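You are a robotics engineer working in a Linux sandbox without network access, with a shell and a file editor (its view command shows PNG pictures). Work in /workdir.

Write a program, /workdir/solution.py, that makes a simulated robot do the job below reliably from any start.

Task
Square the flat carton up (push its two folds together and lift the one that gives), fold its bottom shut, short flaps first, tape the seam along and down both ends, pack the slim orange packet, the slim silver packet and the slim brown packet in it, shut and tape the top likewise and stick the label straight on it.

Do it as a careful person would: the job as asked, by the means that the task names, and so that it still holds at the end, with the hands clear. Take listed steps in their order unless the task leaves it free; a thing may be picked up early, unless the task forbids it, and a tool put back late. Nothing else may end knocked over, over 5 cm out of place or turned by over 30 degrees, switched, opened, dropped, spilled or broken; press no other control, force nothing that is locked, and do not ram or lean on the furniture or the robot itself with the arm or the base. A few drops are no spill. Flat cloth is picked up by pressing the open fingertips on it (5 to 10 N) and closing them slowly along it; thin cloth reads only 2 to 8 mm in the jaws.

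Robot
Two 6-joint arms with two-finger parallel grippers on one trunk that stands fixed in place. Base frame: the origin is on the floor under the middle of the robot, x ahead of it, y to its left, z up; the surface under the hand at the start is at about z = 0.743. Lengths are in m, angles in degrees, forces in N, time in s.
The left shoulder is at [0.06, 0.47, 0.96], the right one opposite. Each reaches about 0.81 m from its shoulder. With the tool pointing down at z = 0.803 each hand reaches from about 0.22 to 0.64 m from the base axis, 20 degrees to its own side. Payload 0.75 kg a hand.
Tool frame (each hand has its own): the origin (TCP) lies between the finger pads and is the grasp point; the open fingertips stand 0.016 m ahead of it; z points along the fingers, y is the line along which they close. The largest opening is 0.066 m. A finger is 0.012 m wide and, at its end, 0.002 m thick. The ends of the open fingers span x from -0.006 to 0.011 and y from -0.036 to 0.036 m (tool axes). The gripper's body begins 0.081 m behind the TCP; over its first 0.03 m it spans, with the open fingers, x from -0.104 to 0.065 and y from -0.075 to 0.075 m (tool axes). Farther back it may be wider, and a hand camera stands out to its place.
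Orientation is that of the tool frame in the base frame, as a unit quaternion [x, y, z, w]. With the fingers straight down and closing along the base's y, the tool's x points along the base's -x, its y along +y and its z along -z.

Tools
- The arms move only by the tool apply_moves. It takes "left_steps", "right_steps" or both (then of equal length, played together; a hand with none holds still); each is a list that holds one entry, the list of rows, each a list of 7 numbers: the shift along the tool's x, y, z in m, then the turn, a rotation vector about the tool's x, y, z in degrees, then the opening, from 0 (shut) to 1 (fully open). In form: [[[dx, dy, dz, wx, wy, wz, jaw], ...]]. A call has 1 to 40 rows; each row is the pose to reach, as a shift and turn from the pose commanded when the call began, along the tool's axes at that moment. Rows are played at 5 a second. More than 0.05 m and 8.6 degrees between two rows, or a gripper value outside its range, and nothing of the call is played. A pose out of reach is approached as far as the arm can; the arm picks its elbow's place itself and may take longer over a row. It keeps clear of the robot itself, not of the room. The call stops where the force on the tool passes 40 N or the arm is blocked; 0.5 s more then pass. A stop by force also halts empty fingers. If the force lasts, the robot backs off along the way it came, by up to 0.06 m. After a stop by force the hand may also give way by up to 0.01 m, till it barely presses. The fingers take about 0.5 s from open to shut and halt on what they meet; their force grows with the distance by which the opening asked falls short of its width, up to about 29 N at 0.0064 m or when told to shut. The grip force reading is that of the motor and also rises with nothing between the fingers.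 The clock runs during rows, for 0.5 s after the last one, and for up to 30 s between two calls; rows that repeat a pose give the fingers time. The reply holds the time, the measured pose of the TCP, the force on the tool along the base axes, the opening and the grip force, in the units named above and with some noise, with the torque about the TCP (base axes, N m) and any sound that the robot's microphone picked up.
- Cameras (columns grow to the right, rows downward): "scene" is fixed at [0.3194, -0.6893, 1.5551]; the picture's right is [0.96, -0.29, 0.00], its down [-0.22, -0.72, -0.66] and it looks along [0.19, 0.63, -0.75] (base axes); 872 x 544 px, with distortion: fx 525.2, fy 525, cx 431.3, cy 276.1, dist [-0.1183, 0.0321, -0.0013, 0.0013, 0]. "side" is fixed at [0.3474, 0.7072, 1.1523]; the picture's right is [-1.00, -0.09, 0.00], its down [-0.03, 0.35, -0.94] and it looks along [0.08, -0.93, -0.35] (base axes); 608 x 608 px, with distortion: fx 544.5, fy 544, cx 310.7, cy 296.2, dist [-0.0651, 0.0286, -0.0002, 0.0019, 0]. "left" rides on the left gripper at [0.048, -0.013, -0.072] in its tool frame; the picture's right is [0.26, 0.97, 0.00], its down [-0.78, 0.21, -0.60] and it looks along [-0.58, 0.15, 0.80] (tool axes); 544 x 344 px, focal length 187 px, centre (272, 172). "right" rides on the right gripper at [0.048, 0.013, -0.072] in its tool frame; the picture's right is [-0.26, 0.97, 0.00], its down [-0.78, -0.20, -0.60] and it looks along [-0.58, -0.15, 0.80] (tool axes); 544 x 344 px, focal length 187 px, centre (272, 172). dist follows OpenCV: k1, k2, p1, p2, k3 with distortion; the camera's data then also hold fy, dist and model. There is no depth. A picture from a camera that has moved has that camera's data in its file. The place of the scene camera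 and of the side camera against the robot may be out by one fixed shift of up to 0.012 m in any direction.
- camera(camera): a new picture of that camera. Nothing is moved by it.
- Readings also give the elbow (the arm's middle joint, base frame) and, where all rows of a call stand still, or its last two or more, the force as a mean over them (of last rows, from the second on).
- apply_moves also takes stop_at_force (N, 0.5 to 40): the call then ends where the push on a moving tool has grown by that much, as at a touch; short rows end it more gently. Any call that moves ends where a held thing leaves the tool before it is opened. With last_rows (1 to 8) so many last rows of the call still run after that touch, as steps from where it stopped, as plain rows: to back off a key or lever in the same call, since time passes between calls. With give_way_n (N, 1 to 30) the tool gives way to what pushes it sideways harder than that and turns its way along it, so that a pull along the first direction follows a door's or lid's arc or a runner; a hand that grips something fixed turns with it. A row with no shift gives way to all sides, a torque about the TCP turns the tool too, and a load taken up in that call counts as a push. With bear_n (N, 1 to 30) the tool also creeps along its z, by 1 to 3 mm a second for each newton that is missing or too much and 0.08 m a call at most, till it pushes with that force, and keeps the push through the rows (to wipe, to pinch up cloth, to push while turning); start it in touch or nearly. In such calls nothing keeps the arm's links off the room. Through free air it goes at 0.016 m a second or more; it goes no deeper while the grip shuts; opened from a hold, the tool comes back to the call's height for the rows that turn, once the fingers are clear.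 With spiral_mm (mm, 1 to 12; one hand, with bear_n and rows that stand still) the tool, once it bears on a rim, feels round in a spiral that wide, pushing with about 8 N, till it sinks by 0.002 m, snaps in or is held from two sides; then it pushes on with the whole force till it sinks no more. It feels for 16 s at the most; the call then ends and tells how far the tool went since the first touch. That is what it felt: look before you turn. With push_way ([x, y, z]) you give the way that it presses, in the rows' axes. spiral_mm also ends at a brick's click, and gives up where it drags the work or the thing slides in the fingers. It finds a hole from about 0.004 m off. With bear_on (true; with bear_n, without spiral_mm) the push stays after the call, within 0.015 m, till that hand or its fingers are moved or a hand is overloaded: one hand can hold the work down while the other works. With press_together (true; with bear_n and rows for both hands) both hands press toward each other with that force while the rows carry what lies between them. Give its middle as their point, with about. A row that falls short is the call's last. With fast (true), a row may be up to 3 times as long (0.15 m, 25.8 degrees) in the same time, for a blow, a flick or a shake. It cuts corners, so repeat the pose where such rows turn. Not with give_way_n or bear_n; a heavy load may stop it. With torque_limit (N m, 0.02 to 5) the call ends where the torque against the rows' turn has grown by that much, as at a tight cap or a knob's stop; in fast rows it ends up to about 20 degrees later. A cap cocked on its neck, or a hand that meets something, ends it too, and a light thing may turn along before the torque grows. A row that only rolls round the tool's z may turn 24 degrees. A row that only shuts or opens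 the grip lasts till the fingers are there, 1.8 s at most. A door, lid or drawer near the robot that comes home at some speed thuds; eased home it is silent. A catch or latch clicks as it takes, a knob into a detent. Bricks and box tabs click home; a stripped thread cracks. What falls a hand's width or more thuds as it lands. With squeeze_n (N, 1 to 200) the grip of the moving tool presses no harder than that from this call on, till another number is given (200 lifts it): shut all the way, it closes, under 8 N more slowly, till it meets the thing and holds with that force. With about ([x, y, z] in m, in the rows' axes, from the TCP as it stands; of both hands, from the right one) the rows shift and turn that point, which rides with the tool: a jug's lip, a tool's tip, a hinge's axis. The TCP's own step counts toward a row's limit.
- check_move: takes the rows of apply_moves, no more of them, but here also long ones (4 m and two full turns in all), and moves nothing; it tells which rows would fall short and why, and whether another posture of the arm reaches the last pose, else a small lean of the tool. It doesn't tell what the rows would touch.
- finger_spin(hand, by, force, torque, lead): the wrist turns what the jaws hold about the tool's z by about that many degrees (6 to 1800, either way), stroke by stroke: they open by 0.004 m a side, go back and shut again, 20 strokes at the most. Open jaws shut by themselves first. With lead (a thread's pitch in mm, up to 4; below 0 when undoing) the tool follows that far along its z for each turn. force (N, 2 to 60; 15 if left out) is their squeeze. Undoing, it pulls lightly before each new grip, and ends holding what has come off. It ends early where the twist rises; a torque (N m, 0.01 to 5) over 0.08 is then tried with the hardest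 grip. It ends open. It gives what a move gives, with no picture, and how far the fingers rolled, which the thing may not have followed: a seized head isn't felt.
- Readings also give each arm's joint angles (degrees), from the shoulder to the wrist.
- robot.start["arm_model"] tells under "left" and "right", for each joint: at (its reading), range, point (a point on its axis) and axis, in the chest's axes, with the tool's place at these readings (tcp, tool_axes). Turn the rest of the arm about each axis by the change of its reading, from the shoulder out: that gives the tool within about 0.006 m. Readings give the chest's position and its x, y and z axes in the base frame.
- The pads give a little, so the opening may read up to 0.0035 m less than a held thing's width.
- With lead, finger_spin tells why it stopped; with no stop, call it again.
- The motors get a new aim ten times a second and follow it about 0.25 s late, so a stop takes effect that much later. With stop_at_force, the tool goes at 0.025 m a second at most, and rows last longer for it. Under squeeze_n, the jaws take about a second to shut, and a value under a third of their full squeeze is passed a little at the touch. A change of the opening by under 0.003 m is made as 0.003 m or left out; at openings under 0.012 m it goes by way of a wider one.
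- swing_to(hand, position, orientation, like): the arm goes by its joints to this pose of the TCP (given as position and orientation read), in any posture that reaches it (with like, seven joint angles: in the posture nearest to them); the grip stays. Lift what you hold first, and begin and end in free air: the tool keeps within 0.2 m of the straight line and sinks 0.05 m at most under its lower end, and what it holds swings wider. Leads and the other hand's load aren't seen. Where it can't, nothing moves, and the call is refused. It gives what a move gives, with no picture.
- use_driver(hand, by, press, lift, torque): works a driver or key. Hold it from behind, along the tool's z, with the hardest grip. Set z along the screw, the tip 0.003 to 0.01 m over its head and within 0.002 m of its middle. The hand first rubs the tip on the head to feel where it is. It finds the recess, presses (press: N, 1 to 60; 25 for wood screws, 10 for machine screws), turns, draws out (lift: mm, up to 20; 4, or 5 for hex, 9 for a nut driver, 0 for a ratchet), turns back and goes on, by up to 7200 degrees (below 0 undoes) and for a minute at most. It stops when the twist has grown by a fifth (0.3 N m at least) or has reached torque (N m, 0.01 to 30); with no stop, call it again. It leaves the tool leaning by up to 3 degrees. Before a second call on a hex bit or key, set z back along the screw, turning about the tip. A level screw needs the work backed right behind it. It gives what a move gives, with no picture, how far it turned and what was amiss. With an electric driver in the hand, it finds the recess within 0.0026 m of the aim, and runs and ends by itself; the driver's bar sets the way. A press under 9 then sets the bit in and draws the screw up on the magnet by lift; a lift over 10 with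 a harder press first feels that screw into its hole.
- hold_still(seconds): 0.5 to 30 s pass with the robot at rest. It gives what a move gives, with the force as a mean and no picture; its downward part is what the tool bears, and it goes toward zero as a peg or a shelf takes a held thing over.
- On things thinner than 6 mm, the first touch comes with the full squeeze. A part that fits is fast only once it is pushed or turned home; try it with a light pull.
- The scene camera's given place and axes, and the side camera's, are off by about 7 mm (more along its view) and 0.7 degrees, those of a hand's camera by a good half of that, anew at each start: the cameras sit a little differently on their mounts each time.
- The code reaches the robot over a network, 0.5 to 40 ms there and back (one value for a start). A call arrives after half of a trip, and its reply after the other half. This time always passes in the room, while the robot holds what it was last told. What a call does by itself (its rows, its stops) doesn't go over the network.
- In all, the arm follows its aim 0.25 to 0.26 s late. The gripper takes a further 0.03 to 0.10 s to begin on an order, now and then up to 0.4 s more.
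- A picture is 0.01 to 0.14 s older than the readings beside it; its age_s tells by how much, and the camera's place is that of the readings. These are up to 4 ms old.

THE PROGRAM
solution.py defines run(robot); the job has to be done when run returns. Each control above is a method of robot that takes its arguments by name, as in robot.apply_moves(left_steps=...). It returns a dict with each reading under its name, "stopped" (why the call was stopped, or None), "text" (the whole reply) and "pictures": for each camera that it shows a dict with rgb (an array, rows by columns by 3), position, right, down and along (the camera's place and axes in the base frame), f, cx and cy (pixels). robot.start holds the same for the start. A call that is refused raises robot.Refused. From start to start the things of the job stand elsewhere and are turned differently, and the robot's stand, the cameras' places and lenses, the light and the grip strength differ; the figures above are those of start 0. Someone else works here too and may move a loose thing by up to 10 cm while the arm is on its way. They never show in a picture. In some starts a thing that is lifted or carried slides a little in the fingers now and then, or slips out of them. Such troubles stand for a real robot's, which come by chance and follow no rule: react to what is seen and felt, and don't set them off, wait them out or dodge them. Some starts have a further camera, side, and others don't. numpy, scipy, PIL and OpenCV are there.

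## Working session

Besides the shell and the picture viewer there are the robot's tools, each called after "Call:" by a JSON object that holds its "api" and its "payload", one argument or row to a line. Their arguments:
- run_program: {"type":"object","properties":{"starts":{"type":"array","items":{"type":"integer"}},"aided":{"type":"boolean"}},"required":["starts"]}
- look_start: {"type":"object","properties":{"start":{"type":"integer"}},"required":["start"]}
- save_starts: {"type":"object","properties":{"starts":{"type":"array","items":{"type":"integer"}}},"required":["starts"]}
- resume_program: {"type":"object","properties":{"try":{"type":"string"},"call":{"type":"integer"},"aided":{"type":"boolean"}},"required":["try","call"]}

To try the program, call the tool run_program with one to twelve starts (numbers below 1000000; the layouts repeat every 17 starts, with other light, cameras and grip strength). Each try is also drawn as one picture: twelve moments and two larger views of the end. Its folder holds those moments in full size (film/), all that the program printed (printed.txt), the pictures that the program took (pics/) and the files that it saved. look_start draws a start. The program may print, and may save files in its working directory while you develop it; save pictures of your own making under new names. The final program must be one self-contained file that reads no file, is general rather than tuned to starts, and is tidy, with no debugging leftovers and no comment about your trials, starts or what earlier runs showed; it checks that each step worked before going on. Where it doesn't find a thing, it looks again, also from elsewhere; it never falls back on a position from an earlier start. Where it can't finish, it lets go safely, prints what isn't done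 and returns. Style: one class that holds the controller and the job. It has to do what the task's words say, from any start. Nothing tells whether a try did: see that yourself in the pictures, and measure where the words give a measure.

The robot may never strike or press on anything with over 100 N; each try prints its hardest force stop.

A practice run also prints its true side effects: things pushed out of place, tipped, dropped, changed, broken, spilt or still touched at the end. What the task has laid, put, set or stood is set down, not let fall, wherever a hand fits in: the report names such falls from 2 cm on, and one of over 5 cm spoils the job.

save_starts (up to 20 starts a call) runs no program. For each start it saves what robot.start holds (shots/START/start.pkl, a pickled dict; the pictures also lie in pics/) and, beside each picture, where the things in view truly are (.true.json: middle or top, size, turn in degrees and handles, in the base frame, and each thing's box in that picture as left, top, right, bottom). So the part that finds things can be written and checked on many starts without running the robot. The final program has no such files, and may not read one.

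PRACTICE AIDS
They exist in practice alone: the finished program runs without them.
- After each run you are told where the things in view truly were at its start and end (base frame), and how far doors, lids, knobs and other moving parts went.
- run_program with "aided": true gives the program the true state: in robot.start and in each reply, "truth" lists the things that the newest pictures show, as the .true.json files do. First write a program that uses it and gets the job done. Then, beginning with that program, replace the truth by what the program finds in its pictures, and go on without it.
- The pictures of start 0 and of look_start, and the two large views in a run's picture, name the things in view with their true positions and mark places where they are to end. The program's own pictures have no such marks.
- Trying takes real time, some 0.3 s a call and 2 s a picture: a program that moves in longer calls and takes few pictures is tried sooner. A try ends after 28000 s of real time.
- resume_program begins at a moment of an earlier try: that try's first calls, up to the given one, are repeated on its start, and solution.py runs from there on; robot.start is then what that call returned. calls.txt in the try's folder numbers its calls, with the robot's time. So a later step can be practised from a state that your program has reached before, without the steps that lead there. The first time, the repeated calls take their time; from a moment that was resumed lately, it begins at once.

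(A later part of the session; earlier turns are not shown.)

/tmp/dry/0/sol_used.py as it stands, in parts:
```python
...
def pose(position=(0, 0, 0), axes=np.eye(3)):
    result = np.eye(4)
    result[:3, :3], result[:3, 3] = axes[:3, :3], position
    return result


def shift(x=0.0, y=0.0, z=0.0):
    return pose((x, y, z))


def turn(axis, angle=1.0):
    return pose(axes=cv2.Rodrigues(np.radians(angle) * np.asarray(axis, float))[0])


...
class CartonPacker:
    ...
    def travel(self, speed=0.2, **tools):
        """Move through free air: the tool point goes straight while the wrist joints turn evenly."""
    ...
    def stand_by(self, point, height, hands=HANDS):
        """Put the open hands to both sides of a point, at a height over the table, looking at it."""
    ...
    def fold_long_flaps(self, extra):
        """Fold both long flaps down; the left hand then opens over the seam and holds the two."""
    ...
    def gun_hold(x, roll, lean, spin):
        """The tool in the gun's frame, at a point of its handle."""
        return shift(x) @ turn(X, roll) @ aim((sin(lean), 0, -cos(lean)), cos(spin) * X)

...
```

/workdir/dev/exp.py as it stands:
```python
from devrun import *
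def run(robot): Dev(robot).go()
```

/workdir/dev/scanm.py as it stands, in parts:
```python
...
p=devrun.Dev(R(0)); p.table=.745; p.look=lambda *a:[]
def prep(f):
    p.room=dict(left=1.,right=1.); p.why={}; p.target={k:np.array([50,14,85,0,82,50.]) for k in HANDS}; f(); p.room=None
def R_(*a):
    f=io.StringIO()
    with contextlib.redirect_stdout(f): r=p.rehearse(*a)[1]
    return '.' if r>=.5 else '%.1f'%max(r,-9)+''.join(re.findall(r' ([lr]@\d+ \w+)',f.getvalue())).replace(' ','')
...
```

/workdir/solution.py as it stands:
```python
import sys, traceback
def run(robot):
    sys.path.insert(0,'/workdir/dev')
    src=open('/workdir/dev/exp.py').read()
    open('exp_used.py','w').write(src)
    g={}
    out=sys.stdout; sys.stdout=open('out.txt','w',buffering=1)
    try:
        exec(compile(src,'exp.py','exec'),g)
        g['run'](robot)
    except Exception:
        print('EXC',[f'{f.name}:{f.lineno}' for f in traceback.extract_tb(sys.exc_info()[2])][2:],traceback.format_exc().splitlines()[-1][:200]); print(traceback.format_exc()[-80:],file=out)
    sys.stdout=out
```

```bash
cd /workdir/dev; sed -n 933,1140p sol.py
```

```text
    # ------------------------------------------------------------ moving the box

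    def search_box(self, frame, flaps_up, views, reach, yaw):
        shape, shifts = standing_box(frame[2, 3] - self.table, flaps_up), np.arange(-reach, reach, 0.01)
        frame, score = self.search(shape, frame, views, shifts, shifts, range(-yaw, yaw + 1, 6))
        return self.fit(shape, frame, views, ON_THE_LEVEL)[0], score

    def find_box(self):
        """Find the standing carton again; gives how far it moved."""
        if self.room:
            return 0.0
        known, doubt = self.box, (0.25, 78) if self.tries else (0.13, 30)
        frame, score = self.search_box(known, self.flaps_up, self.look(*HANDS, "scene"), *doubt)
        self.require(score > 0.1, "the box isn't in sight")
        self.box = frame
        return gap(known, frame)[0]

    def stands(self):
        """Step back and see whether the carton stands on end or lies."""
        self.rise(0.33)
        self.stand_by(self.spot[:3, 3] + 0.1 * Z, 0.33)
        views = self.look(*HANDS, "scene")
        self.box, standing = self.search_box(self.spot @ shift(z=RIM), 4, views, 0.2, 84)
        self.flat, lying = self.search(lying_tube(self.skew), self.flat, views, NEARBY, NEARBY, range(-60, 61, 6))
        return standing > lying

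    def bottom_up(self):
        """Step back and see whether the box shows its taped bottom or its open top."""
        self.view_box()
        top = pose((*self.box[:2, 3], self.table + RIM + HINGE), self.box)
        taped = self.tape_marks(top, self.look(*HANDS, "scene"), 0.3).mean() > 0.5
        self.box[2, 3], self.flaps_up = (self.table + RIM, 0) if taped else (self.table + TAPED, 4)
        return taped

    def view_box(self, hands=HANDS):
        """Step back and find the box."""
        height = self.box[2, 3] - self.table + RIM + 0.05
        self.rise(height, hands)
        self.stand_by(self.box[:3, 3], height, hands)
        self.find_box()

    def ready_box(self):
        """Have the box where both hands can work on it."""
        self.view_box()
        cramped = "reach" in self.trouble
        off = np.greater(gap(self.box, self.to_spot(self.box)[-1]), (0.008, 2.5) if cramped else (0.018, 5))
        if off.any() and (self.flaps_up or cramped):
            self.perform(self.place_box, FLAP_GRIPS)
            self.view_box()

    def turn_over(self, grips):
        """Press the box between the open hands, slide it to the clearing and set it down on its taped bottom.

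        A grip is a hand's tilt last and first, and its spin on the wall. The fingertips carry only when nearly level.
        """
        frames = [self.box] + [self.clearing @ shift(z=height) @ turn(Y, -angle) for height, angle in
                               ((RIM, 0), (RIM + 0.07, 0), (RIM + 0.07, 90), (0.15, 180), (0.075, 180), (0.05, 180))]

        def clamp(stages, out, up=0.0):
            tools = {hand: [] for hand in HANDS}
            for stage, (hand, (last, first, spin)) in itertools.product(stages, grips.items()):
                leg = min(int(stage), len(frames) - 2)
                frame = shift(z=up) @ blend(frames[leg], frames[leg + 1], stage - leg)
                tilt = np.interp(stage, range(len(frames)), (first, 10, 0, 0, 0, -last, -last - 12))
                axes = turn(Y, spin) @ aim((0, -SIDE[hand] * cos(tilt), -sin(tilt)), Z)
                tools[hand].append(tip_at(frame, SIDE[hand] * (HALF_WIDTH + out) * Y, axes))
            return tools

        self.jaw = {hand: 1.0 for hand in HANDS}
        self.travel(**{hand: tools[0] for hand, tools in clamp([0], 0.05, 0.07).items()})
        self.require(self.find_box() < 0.018, "the box was moved")
        self.move(**clamp([0], 0.02))
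        self.move(speed=0.05, **clamp([0], 0))
        for stage, frame in enumerate(frames):
            self.push = {hand: -SIDE[hand] * 13 * frame[:3, 1] + Z for hand in HANDS}
            self.move(**clamp(np.linspace(stage - 1, stage, 9) if stage else [0] * 7, 0))
            span = np.linalg.norm(self.tip("left") - self.tip("right"))
            self.require(span > 2 * HALF_WIDTH - 0.015, "the box slipped from the hands")
        self.press(left=0 * Z, right=0 * Z)
        self.box, self.flaps_up = self.clearing @ shift(z=TAPED), 4
        self.move(**clamp([len(frames) - 1], 0.03, 0.01))

    def lead_by_flap(self, frames, find, grip):
        """Pinch a long flap with the right hand, lead the carton through some frames and let it go.

        That is the right flap while they stand, and the left one once they have been folded and sprung back.
        """
        lean, spin, along = grip["right"]
        side, angle, self.jaw["right"], release = (-1, 0, 0.7, 0.045) if self.flaps_up else (1, 52, 0.4, 0.012)
        flap = shift(along, side * (HALF_WIDTH - 0.0015), HINGE) @ turn(X, angle) @ shift(z=RIM - HINGE - 0.012)

        def pinch(frame, out):
            return frame @ flap @ shift(z=out) @ aim((sin(lean), 0, -cos(lean)), X) @ turn(Z, spin)

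        self.travel(right=shift(z=0.04) @ pinch(frames[0], 0.04))
        self.require(find() < 0.015, "the carton was moved")
        self.move(right=[pinch(frames[0], 0.04), pinch(frames[0], 0)])
        self.grip("right", 0, 20)
        self.move(right=[pinch(frame, 0) for frame in frames])
        self.box = frames[-1]
        self.grip("right", release)
        self.move(right=pinch(self.box, 0.06))

    def to_spot(self, frame):
        there = pose((*self.spot[:2, 3], frame[2, 3]), self.spot)
        return [frame, *(shift(z=0.002) @ blend(frame, there, share) for share in np.linspace(0, 1, 16)), there]

    def stand_up(self, grip):
        """Tip the lying carton onto its far end and slide it round to the work spot, bottom up."""
        lying = self.flat @ pose((HALF_WIDTH * cos(self.skew), 0, HALF_WIDTH), aim(-Y, -X))
        standing = pose((self.spot[0, 3], min(lying[1, 3], -0.12), self.table + RIM), turn(Z, 40))
        frames = [blend(lying, standing, share) for share in np.linspace(0, 1, 15)]
        for frame in frames:
            frame[2, 3] = self.table + np.abs(frame[2, :3]) @ (HALF_LENGTH, HALF_WIDTH, RIM) + 0.008
        frames[:2] = [lying @ shift(0, -HALF_WIDTH, RIM) @ turn(X, 10) @ shift(0, HALF_WIDTH, -RIM)]
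        self.lead_by_flap(frames + self.to_spot(standing), lambda: self.find_lying([self.skew]), grip)

    def place_box(self, grip):
        self.lead_by_flap(self.to_spot(self.box), self.find_box, grip)

    # ------------------------------------------------------------ the flaps

    def top(self):
        """The frame of the seam's middle."""
        return self.box @ shift(z=HINGE)

    def short_tip(self, hand, angle, extra, up=0.0, off=0.002):
        """Shut fingertips on a short flap: the left hand has the near one, the right hand the far one.

        They push off centre, the way that squares the carton up.
        """
        end, stages = -SIDE[hand], (0, 45, 90, 120, 150)
        radii, leans, rolls = {"left": ((0.072, 0.063, 0.052, 0.045, 0.045), (30, 26, 18, 12, 5), (-15,) * 5),
                               "right": ((0.066, 0.059, 0.051, 0.045, 0.045), (-5, -5, 15, 18, 18),
                                         (30, 22, 19, 19, 19))}[hand]
        radius, lean, roll = (np.interp(angle, stages, values) for values in (radii, leans, rolls))
        if hand == "right":
            off += np.interp(angle, (0, 30 + extra), (0.011 + extra / 2000, 0.001))
            lean += 300 * up
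        point = (end * (0.122 - radius * sin(angle) + off * cos(angle)),
                 end * np.interp(angle, (10, 70), (0.02, 0.013)), radius * cos(angle) + off * sin(angle) - 0.004 + up)
        return tip_at(self.top(), point, turn(X, roll) @ turn(Y, -lean - extra) @ aim(-Z, -end * Y))

    def fold_short_flaps(self, leans):
        """Bend both short flaps deep into the box and hold them, so that they spring back to level."""
        def bend(start, end, newtons):
            self.push = {hand: newtons * self.box[:3, :3] @ (SIDE[hand] * cos(end), 0, -sin(end)) for hand in HANDS}
            self.move(speed=0.08, **{hand: [self.short_tip(hand, angle, extra) for angle in np.linspace(start, end, 5)]
                                     for hand in HANDS})

        extra = leans["right"]
        self.jaw = {hand: 0.0 for hand in HANDS}
        self.travel(**{hand: self.short_tip(hand, 0, extra, 0.05, 0.018) for hand in HANDS})
        self.require(self.find_box() < 0.015, "the box was moved")
        self.move(**{hand: self.short_tip(hand, 0, extra, off=0.016) for hand in HANDS})
        for angle in range(0, 150, 30):
            bend(angle, angle + 30, 4)
            self.require(self.lag() < 0.06, "the short flaps catch on the long ones")
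        self.wait(10)
        bend(150, 110, 1)
        bend(110, 70, 0)
        self.move(**{hand: self.short_tip(hand, 45, extra, 0.075) for hand in HANDS})
        self.flaps_up = 2

    def seam_tip(self, hand, y, z, roll, lean, finger=0):
        axes = turn(X, -SIDE[hand] * roll) @ aim((sin(lean), 0, -cos(lean)), -X)
        return tip_at(self.top(), (-0.04, SIDE[hand] * y, z), axes, finger)

    def spread_long_flaps(self):
        """Bend the long flaps outward a little, out of the short ones' way."""
        def hands(*points):
            return {hand: [self.seam_tip(hand, y, z, 22, 15) for y, z in points] for hand in HANDS}

        self.jaw = {hand: 0.0 for hand in HANDS}
        self.travel(**{hand: tools[0] for hand, tools in hands((0.06, 0.115)).items()})
        self.require(self.find_box() < 0.015, "the box was moved")
        self.move(**hands((0.06, 0.1), (0.06, 0.068), (0.105, 0.062)))
        self.wait(2)
        self.move(**hands((0.065, 0.068), (0.065, 0.115)))

    def fold_long_flaps(self, extra):
        """Fold both long flaps down; the left hand then opens over the seam and holds the two."""
        rolls, leans = {"left": (40, 15), "right": (50, 45)}, {"left": 35, "right": extra["right"]}

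        def tool(hand, angle, radius=None, off=0.003):
            radius = radius or np.interp(angle, (45, 90), (0.068, 0.055))
            return self.seam_tip(hand, 0.087 - radius * sin(angle) + off * cos(angle),
                                 radius * cos(angle) + off * sin(angle), np.interp(angle, (0, 90), rolls[hand]),
                                 leans[hand])

        self.jaw = {hand: 0.0 for hand in HANDS}
        self.travel(**{hand: tool(hand, 0, 0.12, 0.05) for hand in HANDS})
        self.require(self.find_box() < 0.025, "the box was moved")
        self.move(**{hand: tool(hand, 0, off=0.02) for hand in HANDS})
        for end in range(15, 91, 15):
            self.push = {hand: -4 * self.box[:3, :3] @ (0, SIDE[hand] * cos(end), sin(end)) for hand in HANDS}
            self.move(speed=0.08, **{hand: [tool(hand, angle) for angle in range(end - 15, end + 1, 5)]
                                     for hand in HANDS})
            self.require(self.lag() < 0.05, "the long flaps catch on the short ones")
        self.move(speed=0.04, left=self.seam_tip("left", 0.04, 0.003, 12, 35))
        self.jaw["left"] = 1.0
        self.move(speed=0.06, left=self.seam_tip("left", 0.035, 0.003, 12, 35, 1))
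        self.push["left"] = -10 * Z
        self.move(left=[self.seam_tip("left", 0.035, 0.003, roll, 35, 1) for roll in (9, 6, 3, 0, 0)])
        self.push["right"] = 0 * Z
        self.move(right=self.seam_tip("right", 0.15, 0.06, 45, leans["right"]))
        self.flaps_up = 0
```

```bash
cd /workdir/dev; cat >> scanm.py <<'E'
if sys.argv[1]=='i':
  p.table=.735; p.gun_ready=pose((0.62,-0.22,p.table+GUN_HEIGHT),turn(Z,40))
  for h in (RIM,TAPED):
   for x,y in ((.42,.11),(.46,.07),(.5,.03),(.54,-.01),(.58,-.05)):
    out=[]
    for yaw in (-60,-45,-30,-15,0):
        p.box=pose((x,y,p.table+h),turn(Z,yaw)); prep(lambda:p.stand_by(p.box[:3,3],h+RIM+.05)); o=R_(p.fold_short_flaps,(0,5,10,-5,15))+' '+R_(p.fold_long_flaps,(0,10,-10,20))
        p.hold=p.gun_hold(-.005,0,51,0); prep(lambda:(p.fold_long_flaps(dict(right=0)),p.travel(right=shift(z=.28)@p.gun_ready@p.hold))); out.append(o+' '+R_(p.tape_seam,(12,16,20,24)))
    print(x,y,*out,sep=' | ',flush=True)
E
cd /tmp; /workdir/dev/py /workdir/dev/scanm.py i | sed 's/-9.0//g'
```

```text
0.42 | 0.11 | r@1085far . r@1261far | r@1085far . r@1261far | r@1085far . r@1267far | r@1085far . r@1266far | r@1085far . r@1266far
0.46 | 0.07 | r@1085far . r@1261far | r@1085far . r@1261far | r@1085far . r@1267far | r@1085far . r@1266far | r@1085far . r@1266far
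0.5 | 0.03 | r@1085far l@1124far l@1277farr@1261far | r@1085far . r@1261far | r@1085far . r@1267far | r@1085far . r@1266far | r@1085far . r@1266far
0.54 | -0.01 | r@1085far l@1124far l@1277farr@1261far | r@1085far l@1124far l@1277farr@1267far | r@1085far . r@1266far | r@1085far . r@1266far | r@1085far . r@1266far
0.58 | -0.05 | r@1085far l@1124far l@1277farr@1261far | r@1085far l@1124far l@1277farr@1266far | r@1085far 0.4l@1136q3 l@1277farr@1266far | r@1085far l@1136far l@1275farr@1266far | l@1085farr@1085far l@1134far l@1275farr@1266far
0.42 | 0.11 | r@1080far 0.1r@1126q6 r@1261far | r@1085far . r@1261far | r@1085far 0.3l@1134q5 r@1261far | r@1085far 0.0l@1129q5 r@1267far | r@1085far l@1129jump l@1277jumpr@1266far
0.46 | 0.07 | r@1080far 0.2r@1126q6 r@1261far | r@1085far . r@1261far | r@1085far . r@1261far | r@1085far 0.4l@1129q5 r@1267far | r@1085far l@1129jump l@1277jumpr@1266far
0.5 | 0.03 | r@1080far l@1124farr@1126q6 r@1261far | r@1085far . r@1261far | r@1085far . r@1261far | r@1085far . r@1267far | r@1085far -2.0l@1129jump r@1266far
0.54 | -0.01 | r@1080far l@1124farr@1126q5 l@1277farr@1261far | r@1085far . r@1261far | r@1085far . r@1267far | r@1085far . r@1266far | r@1085far 0.0l@1126q5 r@1266far
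0.58 | -0.05 | r@1080far l@1124far l@1277farr@1261far | r@1085far l@1124far l@1277farr@1261far | r@1085far . r@1266far | r@1085far -0.1l@1136q3 l@1275farr@1266far | l@1094q3r@1085far l@1136far l@1275farr@1266far
```

```bash
cd /workdir/dev; head -12 ../runs/094_start72/out.txt | cut -c1-250; for s in 65 75 77 81 82; do head -3 ../runs/094_start$s/out.txt | cut -c1-250; done; sed -n 660,745p sol.py; sed -n 60,140p devrun.py | grep -n -A8 "def adjust\|def survey\|def sight"
```

```text
  adjust 0.9 err -3,-2,-1 -0.3 1.5,0.4,-0.5,-2.8,-0.4,1.0 -2.1,-0.2,0.4,4.1,1.2,-2.1
!! 77 ['get_bearings:1466', 'survey:807'] c 0.406,-0.068,0.740 y-66 t0 w2 b0,-0,0,0 t0,-0,0,0
Couldn't find the carton: the pictures of the carton disagree
  adjust 0.91 err -3,-2,-0 -0.2 1.4,0.4,-0.5,-2.9,-0.4,1.0 -2.2,-0.2,0.4,4.1,1.2,-2.3
CK 164 0:get_bearings t 311.2 c 0.406,-0.068,0.740 y-66 t0 w2 b0,-0,0,0 t0,-0,0,0
  label 174 err 2,-1 -0.3 score 0.99
CK 174 1:find_feeder t 328.8 c 0.406,-0.068,0.740 y-66 t0 w2 b0,-0,0,0 t0,-0,0,0
  > clear_fold [10, 10] room 1.0 1.0
  > open_up [20, 10] room 1.0 1.0
  > square_up [20, 10] room 1.0 1.0
  > clear_fold [10, 10] room 1.0 1.0
  > open_up [20, 10] room 1.0 1.0
  adjust 0.91 err 0,5,3 0.6 0.6,0.0,-0.1,-3.0,1.1,0.3 1.3,-0.4,0.3,-2.1,-1.5,1.1
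CK 79 0:get_bearings t 136.7 c 0.500,-0.123,0.747 y-98 t0 w2 b0,-0,0,0 t0,-0,0,0
  label 89 err -2,2 1.0 score 0.71
  adjust 0.93 err 1,0,-3 0.2 -2.1,-0.1,0.6,3.6,1.1,1.4 0.5,0.3,0.2,-1.2,-1.5,2.9
CK 79 0:get_bearings t 137.2 c 0.422,0.000,0.744 y-101 t0 w2 b0,-0,0,0 t0,-0,0,0
  label 89 err -6,2 0.0 score 0.59
  adjust 0.92 err -8,0,1 0.1 1.2,0.6,-0.5,-3.5,2.0,0.1 0.6,0.1,0.0,-1.3,1.8,-1.3
CK 78 0:get_bearings t 139.4 c 0.421,-0.060,0.748 y-77 t0 w2 b0,-0,0,0 t0,-0,0,0
  label 88 err 1,1 -0.5 score 0.77
  adjust 0.92 err 8,1,0 -0.3 0.8,0.1,-0.1,-2.5,-2.2,-3.1 0.2,0.5,-0.7,-0.3,-1.6,0.6
CK 78 0:get_bearings t 139.1 c 0.467,-0.079,0.750 y-74 t0 w2 b0,-0,0,0 t0,-0,0,0
  label 88 err -1,2 -0.1 score 0.98
  adjust 0.91 err 0,5,1 0.7 0.6,0.2,-0.1,-2.9,1.0,0.6 1.4,-0.2,0.3,-2.1,-1.5,0.5
CK 77 0:get_bearings t 124.6 c 0.500,-0.123,0.747 y-98 t0 w2 b0,-0,0,0 t0,-0,0,0
  label 87 err -2,1 0.2 score 0.75
                           for hand in HANDS])
        centres = at(inverse(self.eye(view)), balls[:, :3])
        covered = (rays @ centres.T > np.sqrt(np.abs(np.sum(centres**2, axis=1) - balls[:, 3]**2))).any(axis=2)
        grey = (np.abs(view["tint"]).max(axis=2) < 0.2) & (rgb[..., 1] < 115)
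        view["robot"] = grey & (cv2.resize(covered.astype(np.uint8), (columns, rows)) > 0)
        ground = project(view, self.eye(view), TABLE_TOP[None])
        tints, lights = sample(view["tint"], ground).sum(axis=2), sample(rgb, ground)[..., 0]
        bare = (np.abs(tints) < 0.06) & (lights > 90)
        view["table tint"], view["table light"] = np.median([0, *tints[bare]]), np.median([150, *lights[bare]])
        return view

    def balance(self, views, flat):
        """Learn a camera's colour cast from the flat carton in its pictures, and take it out of them."""
        middle = at(flat, [block(np.linspace(-0.09, 0.26, 12), np.linspace(-0.1, 0.1, 8), (0.01,))])
        tints = np.vstack([sample(view["tint"], project(view, self.eye(view), middle))[0] for view in views])
        cast = np.median([BOARD_TINT, *tints[tints.sum(axis=1) > 0.22]], axis=0) - BOARD_TINT
        self.cast[views[0]["name"]] += cast
        for view in views:
            view["tint"] -= cast

    def overlook(self, corners, views, colour):
        """Take a known body out of the search for a colour."""
        for view in views:
            pixels = project(view, self.eye(view), corners)
            if np.abs(pixels).max() < 5000:
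                cv2.fillConvexPoly(colour_map(view, colour), cv2.convexHull(pixels.astype(np.int32)), -0.4)

    def search(self, shape, frame, views, xs, ys, yaws, margin=0.012):
        """Try a shape at level shifts and turns from a frame; give the best place and its score, up to 1."""
        shifts = block(xs, ys, (0,))
        best = (-1.0, frame)
        for yaw in yaws:
            turned = pose(frame[:3, 3], turn(Z, yaw) @ frame)
            scores = np.mean([likeness(view, self.eye(view), shape, turned, shifts, margin) for view in views], axis=0)
            if scores.max() > best[0]:
                best = (scores.max(), pose(shifts[scores.argmax()]) @ turned)
        return best[1], best[0]

    def pinpoint(self, shape, frame, views, reach, yaws):
        """Search for a small thing within reach of a frame and fit it to its edges."""
        shifts = np.arange(-reach, reach, 0.006)
        frame, score = self.search(shape, frame, views, shifts, shifts, yaws, 0.006)
        return self.fit(shape, frame, views, ON_THE_LEVEL, (0.01, 0.005, 0.003))[0], score

    def fit(self, shape, frame, views, spread, reaches=(0.02, 0.01, 0.005)):
        """Refine a shape's pose on its edges; spread is its doubt in mm and degrees along its own axes.

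        Gives the pose and the number of edge points that agree with it.
        """
        eyes, change, spread = [self.eye(view) for view in views], np.zeros(6), np.array(spread, float)
        for reach in reaches:
            matches = [edge_matches(view, eye, shape, frame @ nudge(change * spread), reach)
                       for view, eye in zip(views, eyes)]

            def residuals(trial):
                moved = frame @ nudge(trial * spread)
                return np.hstack([misfit(view, eye, moved, match) for view, eye, match in zip(views, eyes, matches)]
                                 + [trial / 2] * 16)

            change = least_squares(residuals, change, loss="cauchy", f_scale=200 * reach, max_nfev=15).x
        return frame @ nudge(change * spread), int(np.sum(np.abs(residuals(change)[:-96]) < 2))

    def adjust(self, flat, views):
        """Fit the errors of the arms and cameras, and the flat carton's pose, to pictures of that carton."""
        moved = np.zeros(6)
        unknowns = [(moved, (30, 30, 30, 0, 0, 10))]
        unknowns += [(self.zero_error[hand], (1.5, 1, 1, 4, 3, 4)) for hand in HANDS]
        unknowns += [(error, (4, 4, 6, 0.4, 0.4, 0.4) if name in HANDS else (9, 9, 12, 0.7, 0.7, 0.7))
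                     for name, error in self.mount_error.items()]
        ends = np.cumsum([len(spread) for _, spread in unknowns])

        def residuals(trial):
            for (values, spread), part in zip(unknowns, np.split(trial, ends[:-1])):
                values[:] = part * spread
            return np.hstack([misfit(view, self.eye(view), flat @ nudge(moved), match)
                              for view, match in zip(views, matches)] + [trial / 4] * 36)

        solution = np.zeros(ends[-1])
        for reach in (0.06, 0.04, 0.02, 0.01, 0.004):
            matches = [edge_matches(view, self.eye(view), FLAT_FLAPS, flat @ nudge(moved), reach) for view in views]
            solution = least_squares(residuals, solution, loss="cauchy", f_scale=150 * reach, max_nfev=12).x
            left_over = np.abs(residuals(solution)[:-36 * ends[-1]])
        return flat @ nudge(moved), np.mean(left_over < 1)

    # ------------------------------------------------------------ the flat carton

2:    def adjust(s,flat,views):
3-        F,a=CartonPacker.adjust(s,flat,views); s.offset=F[:3,3]-s.T['flat carton']['centre']+[0,0,.0017]; print('  adjust',round(a,2),s.vs_flat(F),*[f0(s.zero_error[h],1) for h in HANDS]); return F,a
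4-    def vs_flat(s,F):
5-        t=s.T.get('flat carton')
6-        return t and f"err {f0((F[:3,3]-t['centre']+[0,0,.0017])*1000)} {heading(F)-t['yaw']:.1f}"
7-    def search(s,*a,**k):
8-        r=CartonPacker.search(s,*a,**k); s.best=max(getattr(s,'best',-1),r[1]); s.scores=getattr(s,'scores',[])[-3:]+[r[1]]; return r
9-    def find_lying(s,skews):
10-        if s.fake or s.room: return 0
```

```bash
cd /workdir; cp dev/sol.py solution.py; awk 'length>120' solution.py | wc -l; wc -l solution.py
```

```text
0
1595 solution.py
```

Call:
{"api": "run_program", "payload": {
  "starts": [83,84,85,86,87,88,89,90,91,92,93,94]
}}

```text
start 83: the program ran to its end; ended at 1514 s after 906 calls; force stops 0; side effects: none; picture: runs/095_start83/film.png
truly, at the start (base frame, m): flat carton middle [0.436, -0.034, 0.748], turned -89.0 degrees; slim orange packet middle [0.339, 0.336, 0.757], turned 85.0 degrees; flat carton inside top [0.392, -0.034, 0.834], turned -89.0 degrees; slim silver packet middle [0.407, 0.246, 0.757], turned -99.0 degrees; slim brown packet middle [0.504, 0.266, 0.757], turned -106.0 degrees; label middle [0.631, 0.202, 0.821], turned -108.0 degrees; flat carton left bottom flap middle [0.346, 0.0, 0.755], turned to 0.0 degrees (shut 90.0, open 0.0); flat carton front bottom flap middle [0.343, -0.035, 0.748], turned to 0.0 degrees (shut 90.0, open 0.0); flat carton left wall middle [0.436, 0.001, 0.755], turned to 2.0 degrees (shut 90.0, open 0.0); flat carton left top flap middle [0.526, 0.002, 0.755], turned to 0.0 degrees (shut 90.0, open 0.0); flat carton front top flap middle [0.53, -0.033, 0.748], turned to 0.0 degrees (shut 90.0, open 0.0); flat carton back bottom flap middle [0.345, -0.205, 0.758], turned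 to 0.0 degrees (shut 90.0, open 0.0); flat carton back wall middle [0.438, -0.204, 0.758], turned to 178.0 degrees (shut 90.0, open 0.0); flat carton right bottom flap middle [0.349, -0.24, 0.751], turned to -0.0 degrees (shut 90.0, open 0.0); flat carton right wall middle [0.439, -0.239, 0.751], turned to 2.0 degrees (shut 90.0, open 0.0); flat carton back top flap middle [0.532, -0.203, 0.758], turned to 0.0 degrees (shut 90.0, open 0.0)
truly, at the end (base frame, m): flat carton middle [0.459, -0.002, 0.798], turned -23.0 degrees; slim orange packet middle [0.453, -0.031, 0.765], turned 157.0 degrees; flat carton inside top [0.425, -0.082, 0.754], turned -23.0 degrees; slim silver packet middle [0.396, -0.132, 0.765], turned 156.0 degrees; slim brown packet middle [0.444, -0.092, 0.765], turned -24.0 degrees; label middle [0.392, -0.108, 0.851], turned -112.0 degrees; red tape gun middle [0.452, -0.435, 0.775], turned 26.0 degrees; flat carton back wall middle [0.393, -0.163, 0.798], turned to 90.8 degrees (shut 90.0, open 0.0); flat carton back top flap middle [0.41, -0.123, 0.849], turned to 90.2 degrees (shut 90.0, open 0.0); flat carton left top flap middle [0.354, -0.051, 0.845], turned to 89.9 degrees (shut 90.0, open 0.0); flat carton front top flap middle [0.442, -0.042, 0.849], turned to 90.2 degrees (shut 90.0, open 0.0); flat carton left wall middle [0.314, -0.035, 0.798], turned to 89.2 degrees (shut 90.0, open 0.0); flat carton right top flap middle [0.498, -0.114, 0.845], turned to 89.9 degrees (shut 90.0, open 0.0); flat carton back bottom flap middle [0.41, -0.123, 0.748], turned to 90.0 degrees (shut 90.0, open 0.0); flat carton left bottom flap middle [0.354, -0.051, 0.751], turned to 89.7 degrees (shut 90.0, open 0.0); flat carton right wall middle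 [0.538, -0.13, 0.798], turned to 89.2 degrees (shut 90.0, open 0.0)
truly, parts that move: flat carton left bottom flap turns from 90 (shut) to 0 (open) degrees: 0 at the start, 0 to 154.9 on the way, 89.7 at the end; flat carton front bottom flap turns from 90 (shut) to 0 (open) degrees: 0 at the start, 0 to 90.5 on the way, 90 at the end; flat carton left wall turns from 90 (shut) to 0 (open) degrees: 2 at the start, 2 to 135 on the way, 89.2 at the end; flat carton left top flap turns from 90 (shut) to 0 (open) degrees: 0 at the start, 0 to 142.6 on the way, 89.9 at the end; flat carton front top flap turns from 90 (shut) to 0 (open) degrees: 0 at the start, -0.9 to 90.3 on the way, 90.2 at the end; flat carton back bottom flap turns from 90 (shut) to 0 (open) degrees: 0 at the start, -1 to 90.4 on the way, 90 at the end; flat carton back wall turns from 90 (shut) to 0 (open) degrees: 178 at the start, 45 to 178 on the way, 90.8 at the end; flat carton right bottom flap turns from 90 (shut) to 0 (open) degrees: -0 at the start, -0 to 149.6 on the way, 89.7 at the end
Couldn't pack the brown packet: the fingers missed the brown packet
Couldn't shut and tape the top: the tape has a gap
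The parcel is finished.

start 84: the program ran to its end; ended at 1217 s after 743 calls; force stops 0; side effects: none; picture: runs/095_start84/film.png
truly, at the start (base frame, m): slim orange packet middle [0.395, 0.132, 0.76], turned -93.0 degrees; flat carton inside top [0.448, -0.119, 0.837], turned -95.0 degrees; slim silver packet middle [0.479, 0.124, 0.76], turned -95.0 degrees; slim brown packet middle [0.563, 0.218, 0.76], turned 84.0 degrees; label middle [0.655, 0.124, 0.823], turned -95.0 degrees; flat carton left bottom flap middle [0.406, -0.08, 0.757], turned to 0.0 degrees (shut 90.0, open 0.0); flat carton front bottom flap middle [0.399, -0.114, 0.75], turned to 0.0 degrees (shut 90.0, open 0.0); flat carton left wall middle [0.496, -0.088, 0.757], turned to 2.0 degrees (shut 90.0, open 0.0); flat carton back bottom flap middle [0.384, -0.284, 0.76], turned to 0.0 degrees (shut 90.0, open 0.0); flat carton right bottom flap middle [0.385, -0.319, 0.753], turned to -0.0 degrees (shut 90.0, open 0.0); flat carton back wall middle [0.477, -0.292, 0.76], turned to 178.0 degrees (shut 90.0, open 0.0); flat carton left top flap middle [0.585, -0.096, 0.757], turned to 0.0 degrees (shut 90.0, open 0.0); flat carton front top flap middle [0.586, -0.131, 0.75], turned to 0.0 degrees (shut 90.0, open 0.0); flat carton right wall middle [0.474, -0.327, 0.753], turned to 2.0 degrees (shut 90.0, open 0.0); flat carton back top flap middle [0.571, -0.3, 0.76], turned to 0.0 degrees (shut 90.0, open 0.0); label feeder middle [0.681, 0.121, 0.786], turned -95.0 degrees
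truly, at the end (base frame, m): flat carton middle [0.467, -0.003, 0.8], turned -26.0 degrees; slim orange packet middle [0.473, -0.039, 0.767], turned -25.0 degrees; flat carton inside top [0.429, -0.082, 0.756], turned -26.0 degrees; slim silver packet middle [0.398, -0.13, 0.767], turned -25.0 degrees; slim brown packet middle [0.435, -0.085, 0.767], turned 155.0 degrees; label middle [0.394, -0.104, 0.853], turned -115.0 degrees; flat carton back wall middle [0.393, -0.161, 0.8], turned to 90.7 degrees (shut 90.0, open 0.0); flat carton back top flap middle [0.412, -0.122, 0.851], turned to 90.2 degrees (shut 90.0, open 0.0); flat carton left top flap middle [0.359, -0.047, 0.847], turned to 90.0 degrees (shut 90.0, open 0.0); flat carton front top flap middle [0.448, -0.042, 0.851], turned to 90.2 degrees (shut 90.0, open 0.0); flat carton left wall middle [0.32, -0.029, 0.8], turned to 89.3 degrees (shut 90.0, open 0.0); flat carton right top flap middle [0.501, -0.117, 0.847], turned to 90.0 degrees (shut 90.0, open 0.0); flat carton back bottom flap middle [0.412, -0.122, 0.75], turned to 90.0 degrees (shut 90.0, open 0.0); red tape gun middle [0.468, -0.553, 0.777], turned 5.0 degrees; flat carton right wall middle [0.54, -0.135, 0.8], turned to 89.3 degrees (shut 90.0, open 0.0); flat carton left bottom flap middle [0.359, -0.047, 0.754], turned to 89.7 degrees (shut 90.0, open 0.0)
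truly, parts that move: flat carton left bottom flap turns from 90 (shut) to 0 (open) degrees: 0 at the start, 0 to 154.7 on the way, 89.7 at the end; flat carton front bottom flap turns from 90 (shut) to 0 (open) degrees: 0 at the start, 0 to 90.4 on the way, 90 at the end; flat carton left wall turns from 90 (shut) to 0 (open) degrees: 2 at the start, 2 to 135 on the way, 89.3 at the end; flat carton back bottom flap turns from 90 (shut) to 0 (open) degrees: 0 at the start, -0.1 to 90.4 on the way, 90 at the end; flat carton right bottom flap turns from 90 (shut) to 0 (open) degrees: -0 at the start, -0 to 148.1 on the way, 89.7 at the end; flat carton back wall turns from 90 (shut) to 0 (open) degrees: 178 at the start, 45 to 178 on the way, 90.7 at the end; flat carton left top flap turns from 90 (shut) to 0 (open) degrees: 0 at the start, 0 to 142.7 on the way, 90 at the end; flat carton front top flap turns from 90 (shut) to 0 (open) degrees: 0 at the start, -1.3 to 90.3 on the way, 90.2 at the end
The parcel is finished.

start 85: the program ran to its end; ended at 1248 s after 756 calls; force stops 0; side effects: none; picture: runs/095_start85/film.png
truly, at the start (base frame, m): flat carton middle [0.492, -0.134, 0.739], turned -95.0 degrees; slim orange packet middle [0.389, 0.081, 0.749], turned -105.0 degrees; flat carton inside top [0.447, -0.13, 0.826], turned -95.0 degrees; slim silver packet middle [0.479, 0.113, 0.749], turned -95.0 degrees; slim brown packet middle [0.564, 0.106, 0.749], turned -97.0 degrees; label middle [0.655, 0.112, 0.813], turned -95.0 degrees; flat carton left bottom flap middle [0.405, -0.091, 0.746], turned to 0.0 degrees (shut 90.0, open 0.0); flat carton front bottom flap middle [0.398, -0.125, 0.739], turned to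 0.0 degrees (shut 90.0, open 0.0); flat carton back bottom flap middle [0.383, -0.295, 0.749], turned to 0.0 degrees (shut 90.0, open 0.0); flat carton left wall middle [0.495, -0.099, 0.746], turned to 2.0 degrees (shut 90.0, open 0.0); flat carton right bottom flap middle [0.383, -0.33, 0.742], turned to -0.0 degrees (shut 90.0, open 0.0); flat carton back wall middle [0.476, -0.303, 0.749], turned to 178.0 degrees (shut 90.0, open 0.0); flat carton right wall middle [0.473, -0.338, 0.742], turned to 2.0 degrees (shut 90.0, open 0.0); flat carton left top flap middle [0.584, -0.107, 0.746], turned to 0.0 degrees (shut 90.0, open 0.0); flat carton front top flap middle [0.585, -0.142, 0.739], turned to 0.0 degrees (shut 90.0, open 0.0); label feeder middle [0.68, 0.11, 0.775], turned -95.0 degrees
truly, at the end (base frame, m): flat carton middle [0.458, -0.021, 0.79], turned -27.0 degrees; slim orange packet middle [0.473, -0.063, 0.756], turned -25.0 degrees; slim silver packet middle [0.392, -0.151, 0.756], turned -27.0 degrees; slim brown packet middle [0.407, -0.094, 0.756], turned -27.0 degrees; label middle [0.376, -0.117, 0.843], turned -117.0 degrees; flat carton back wall middle [0.376, -0.175, 0.79], turned to 88.8 degrees (shut 90.0, open 0.0); flat carton back top flap middle [0.396, -0.136, 0.841], turned to 90.2 degrees (shut 90.0, open 0.0); flat carton left top flap middle [0.346, -0.064, 0.837], turned to 89.9 degrees (shut 90.0, open 0.0); flat carton front top flap middle [0.438, -0.06, 0.841], turned to 89.8 degrees (shut 90.0, open 0.0); flat carton left wall middle [0.308, -0.043, 0.79], turned to 91.2 degrees (shut 90.0, open 0.0); flat carton right top flap middle [0.488, -0.133, 0.837], turned to 89.9 degrees (shut 90.0, open 0.0); red tape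 gun middle [0.464, -0.559, 0.767], turned 6.0 degrees; flat carton left bottom flap middle [0.346, -0.064, 0.743], turned to 89.7 degrees (shut 90.0, open 0.0); flat carton back bottom flap middle [0.396, -0.136, 0.739], turned to 90.0 degrees (shut 90.0, open 0.0); flat carton right wall middle [0.526, -0.153, 0.79], turned to 91.2 degrees (shut 90.0, open 0.0); flat carton front bottom flap middle [0.438, -0.06, 0.739], turned to 90.0 degrees (shut 90.0, open 0.0)
truly, parts that move: flat carton left bottom flap turns from 90 (shut) to 0 (open) degrees: 0 at the start, 0 to 152.1 on the way, 89.7 at the end; flat carton front bottom flap turns from 90 (shut) to 0 (open) degrees: 0 at the start, 0 to 90.1 on the way, 90 at the end; flat carton back bottom flap turns from 90 (shut) to 0 (open) degrees: 0 at the start, -1.6 to 90.4 on the way, 90 at the end; flat carton left wall turns from 90 (shut) to 0 (open) degrees: 2 at the start, 2 to 135 on the way, 91.2 at the end; flat carton right bottom flap turns from 90 (shut) to 0 (open) degrees: -0 at the start, -0 to 148.5 on the way, 89.8 at the end; flat carton back wall turns from 90 (shut) to 0 (open) degrees: 178 at the start, 45 to 178 on the way, 88.8 at the end; flat carton right wall turns from 90 (shut) to 0 (open) degrees: 2 at the start, 2 to 135 on the way, 91.2 at the end; flat carton left top flap turns from 90 (shut) to 0 (open) degrees: 0 at the start, 0 to 142.8 on the way, 89.9 at the end
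The parcel is finished.

start 86: the program ran to its end; ended at 1317 s after 789 calls; force stops 0; side effects: none; picture: runs/095_start86/film.png
truly, at the start (base frame, m): flat carton middle [0.483, -0.062, 0.75], turned -71.0 degrees; slim orange packet middle [0.343, 0.146, 0.759], turned -77.0 degrees; flat carton inside top [0.441, -0.076, 0.836], turned -71.0 degrees; slim silver packet middle [0.423, 0.22, 0.759], turned -80.0 degrees; slim brown packet middle [0.505, 0.226, 0.759], turned -79.0 degrees; label middle [0.613, 0.261, 0.823], turned -101.0 degrees; flat carton left bottom flap middle [0.386, -0.058, 0.757], turned to 0.0 degrees (shut 90.0, open 0.0); flat carton front bottom flap middle [0.394, -0.092, 0.75], turned to 0.0 degrees (shut 90.0, open 0.0); flat carton left wall middle [0.471, -0.028, 0.757], turned to 2.0 degrees (shut 90.0, open 0.0); flat carton left top flap middle [0.557, 0.001, 0.757], turned to 0.0 degrees (shut 90.0, open 0.0); flat carton back bottom flap middle [0.449, -0.253, 0.759], turned to 0.0 degrees (shut 90.0, open 0.0); flat carton front top flap middle [0.572, -0.031, 0.75], turned to 0.0 degrees (shut 90.0, open 0.0); flat carton back wall middle [0.538, -0.222, 0.759], turned to 178.0 degrees (shut 90.0, open 0.0); flat carton right bottom flap middle [0.464, -0.285, 0.753], turned to -0.0 degrees (shut 90.0, open 0.0); flat carton right wall middle [0.549, -0.256, 0.753], turned to 2.0 degrees (shut 90.0, open 0.0); label feeder middle [0.639, 0.257, 0.785], turned -101.0 degrees
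truly, at the end (base frame, m): flat carton middle [0.458, -0.003, 0.8], turned -25.0 degrees; slim orange packet middle [0.463, -0.038, 0.767], turned -25.0 degrees; flat carton inside top [0.421, -0.082, 0.756], turned -25.0 degrees; slim silver packet middle [0.398, -0.135, 0.767], turned -25.0 degrees; slim brown packet middle [0.422, -0.084, 0.767], turned -26.0 degrees; label middle [0.382, -0.107, 0.853], turned -115.0 degrees; flat carton back wall middle [0.381, -0.159, 0.8], turned to 88.7 degrees (shut 90.0, open 0.0); flat carton back top flap middle [0.399, -0.12, 0.851], turned to 90.2 degrees (shut 90.0, open 0.0); flat carton left top flap middle [0.348, -0.049, 0.847], turned to 90.4 degrees (shut 90.0, open 0.0); flat carton front top flap middle [0.44, -0.042, 0.851], turned to 90.2 degrees (shut 90.0, open 0.0); flat carton left wall middle [0.309, -0.029, 0.8], turned to 91.3 degrees (shut 90.0, open 0.0); flat carton right top flap middle [0.491, -0.113, 0.847], turned to 90.0 degrees (shut 90.0, open 0.0); flat carton back bottom flap middle [0.399, -0.12, 0.75], turned to 90.0 degrees (shut 90.0, open 0.0); flat carton left bottom flap middle [0.348, -0.049, 0.753], turned to 89.7 degrees (shut 90.0, open 0.0); flat carton right wall middle [0.53, -0.133, 0.8], turned to 91.3 degrees (shut 90.0, open 0.0); flat carton front bottom flap middle [0.44, -0.042, 0.75], turned to 90.0 degrees (shut 90.0, open 0.0)
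truly, parts that move: flat carton left bottom flap turns from 90 (shut) to 0 (open) degrees: 0 at the start, 0 to 151.6 on the way, 89.7 at the end; flat carton front bottom flap turns from 90 (shut) to 0 (open) degrees: 0 at the start, -0.9 to 90.3 on the way, 90 at the end; flat carton left wall turns from 90 (shut) to 0 (open) degrees: 2 at the start, 2 to 135 on the way, 91.3 at the end; flat carton left top flap turns from 90 (shut) to 0 (open) degrees: 0 at the start, 0 to 149.1 on the way, 90.4 at the end; flat carton back bottom flap turns from 90 (shut) to 0 (open) degrees: 0 at the start, -1.1 to 90.3 on the way, 90 at the end; flat carton front top flap turns from 90 (shut) to 0 (open) degrees: 0 at the start, 0 to 90.3 on the way, 90.2 at the end; flat carton back wall turns from 90 (shut) to 0 (open) degrees: 178 at the start, 45 to 178 on the way, 88.7 at the end; flat carton right bottom flap turns from 90 (shut) to 0 (open) degrees: -0 at the start, -0.2 to 148.7 on the way, 89.7 at the end
Couldn't pack the silver packet: stopped in row 6 (left hand): the force on the tool changed by as much as was asked; the commanded pose now lies on the row's line, as far along as the tool got
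The parcel is finished.

start 87: the program ran to its end; ended at 1511 s after 907 calls; force stops 0; side effects: none; picture: runs/095_start87/film.png
truly, at the start (base frame, m): flat carton middle [0.431, -0.128, 0.735], turned -68.0 degrees; slim orange packet middle [0.387, 0.084, 0.745], turned -22.0 degrees; flat carton inside top [0.39, -0.145, 0.822], turned -68.0 degrees; slim silver packet middle [0.397, 0.247, 0.745], turned 84.0 degrees; slim brown packet middle [0.539, 0.132, 0.745], turned 74.0 degrees; label middle [0.677, 0.175, 0.808], turned -118.0 degrees; flat carton left bottom flap middle [0.335, -0.13, 0.742], turned to 0.0 degrees (shut 90.0, open 0.0); flat carton left top flap middle [0.501, -0.062, 0.742], turned to 0.0 degrees (shut 90.0, open 0.0); flat carton front bottom flap middle [0.344, -0.164, 0.735], turned to 0.0 degrees (shut 90.0, open 0.0); flat carton left wall middle [0.418, -0.096, 0.742], turned to 2.0 degrees (shut 90.0, open 0.0); flat carton front top flap middle [0.518, -0.093, 0.735], turned to 0.0 degrees (shut 90.0, open 0.0); label feeder middle [0.7, 0.162, 0.771], turned -118.0 degrees; flat carton back bottom flap middle [0.409, -0.321, 0.745], turned to 0.0 degrees (shut 90.0, open 0.0); flat carton back wall middle [0.496, -0.285, 0.745], turned to 178.0 degrees (shut 90.0, open 0.0); flat carton right bottom flap middle [0.426, -0.352, 0.738], turned to -0.0 degrees (shut 90.0, open 0.0)
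truly, at the end (base frame, m): flat carton middle [0.453, -0.003, 0.786], turned -22.0 degrees; label middle [0.381, -0.112, 0.838], turned -112.0 degrees; flat carton back wall middle [0.389, -0.165, 0.786], turned to 90.7 degrees (shut 90.0, open 0.0); flat carton back top flap middle [0.406, -0.125, 0.836], turned to 90.2 degrees (shut 90.0, open 0.0); flat carton left top flap middle [0.349, -0.054, 0.832], turned to 90.6 degrees (shut 90.0, open 0.0); flat carton front top flap middle [0.437, -0.043, 0.836], turned to 90.2 degrees (shut 90.0, open 0.0); flat carton left wall middle [0.308, -0.038, 0.786], turned to 89.3 degrees (shut 90.0, open 0.0); flat carton right top flap middle [0.494, -0.114, 0.832], turned to 89.9 degrees (shut 90.0, open 0.0); flat carton back bottom flap middle [0.406, -0.125, 0.735], turned to 90.0 degrees (shut 90.0, open 0.0); flat carton right wall middle [0.534, -0.13, 0.786], turned to 89.3 degrees (shut 90.0, open 0.0); red tape gun middle [0.568, -0.542, 0.762], turned 14.0 degrees; label feeder middle [0.7, 0.162, 0.771], turned -118.0 degrees
truly, parts that move: flat carton left bottom flap turns from 90 (shut) to 0 (open) degrees: 0 at the start, 0 to 151.8 on the way, 90 at the end; flat carton left top flap turns from 90 (shut) to 0 (open) degrees: 0 at the start, 0 to 149.5 on the way, 90.6 at the end; flat carton front bottom flap turns from 90 (shut) to 0 (open) degrees: 0 at the start, -1.2 to 90.4 on the way, 90.2 at the end; flat carton left wall turns from 90 (shut) to 0 (open) degrees: 2 at the start, 2 to 135 on the way, 89.3 at the end; flat carton front top flap turns from 90 (shut) to 0 (open) degrees: 0 at the start, -0.4 to 90.3 on the way, 90.2 at the end; flat carton back bottom flap turns from 90 (shut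) to 0 (open) degrees: 0 at the start, -1.5 to 90.4 on the way, 90 at the end; flat carton back wall turns from 90 (shut) to 0 (open) degrees: 178 at the start, 45 to 178 on the way, 90.7 at the end; flat carton right bottom flap turns from 90 (shut) to 0 (open) degrees: -0 at the start, -0 to 149.1 on the way, 89.8 at the end
Couldn't shut and tape the top: the tape has a gap
The parcel is finished.

start 88: the program ran to its end; ended at 1439 s after 889 calls; force stops 0; side effects: none; picture: runs/095_start88/film.png
truly, at the start (base frame, m): flat carton middle [0.449, -0.103, 0.739], turned -105.0 degrees; slim orange packet middle [0.306, 0.143, 0.749], turned -88.0 degrees; flat carton inside top [0.406, -0.091, 0.826], turned -105.0 degrees; slim silver packet middle [0.39, 0.204, 0.749], turned -87.0 degrees; slim brown packet middle [0.5, 0.156, 0.749], turned -91.0 degrees; label middle [0.591, 0.145, 0.813], turned -94.0 degrees; flat carton front bottom flap middle [0.358, -0.078, 0.739], turned to 0.0 degrees (shut 90.0, open 0.0); flat carton left bottom flap middle [0.371, -0.045, 0.746], turned to 0.0 degrees (shut 90.0, open 0.0); flat carton back bottom flap middle [0.314, -0.242, 0.749], turned to 0.0 degrees (shut 90.0, open 0.0); flat carton left wall middle [0.458, -0.069, 0.746], turned to 2.0 degrees (shut 90.0, open 0.0); flat carton back wall middle [0.404, -0.267, 0.749], turned to 178.0 degrees (shut 90.0, open 0.0); flat carton right bottom flap middle [0.308, -0.277, 0.742], turned to -0.0 degrees (shut 90.0, open 0.0); flat carton right wall middle [0.395, -0.301, 0.742], turned to 2.0 degrees (shut 90.0, open 0.0); flat carton left top flap middle [0.545, -0.093, 0.746], turned to 0.0 degrees (shut 90.0, open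 0.0); flat carton front top flap middle [0.54, -0.128, 0.739], turned to 0.0 degrees (shut 90.0, open 0.0); flat carton back top flap middle [0.495, -0.291, 0.749], turned to 0.0 degrees (shut 90.0, open 0.0)
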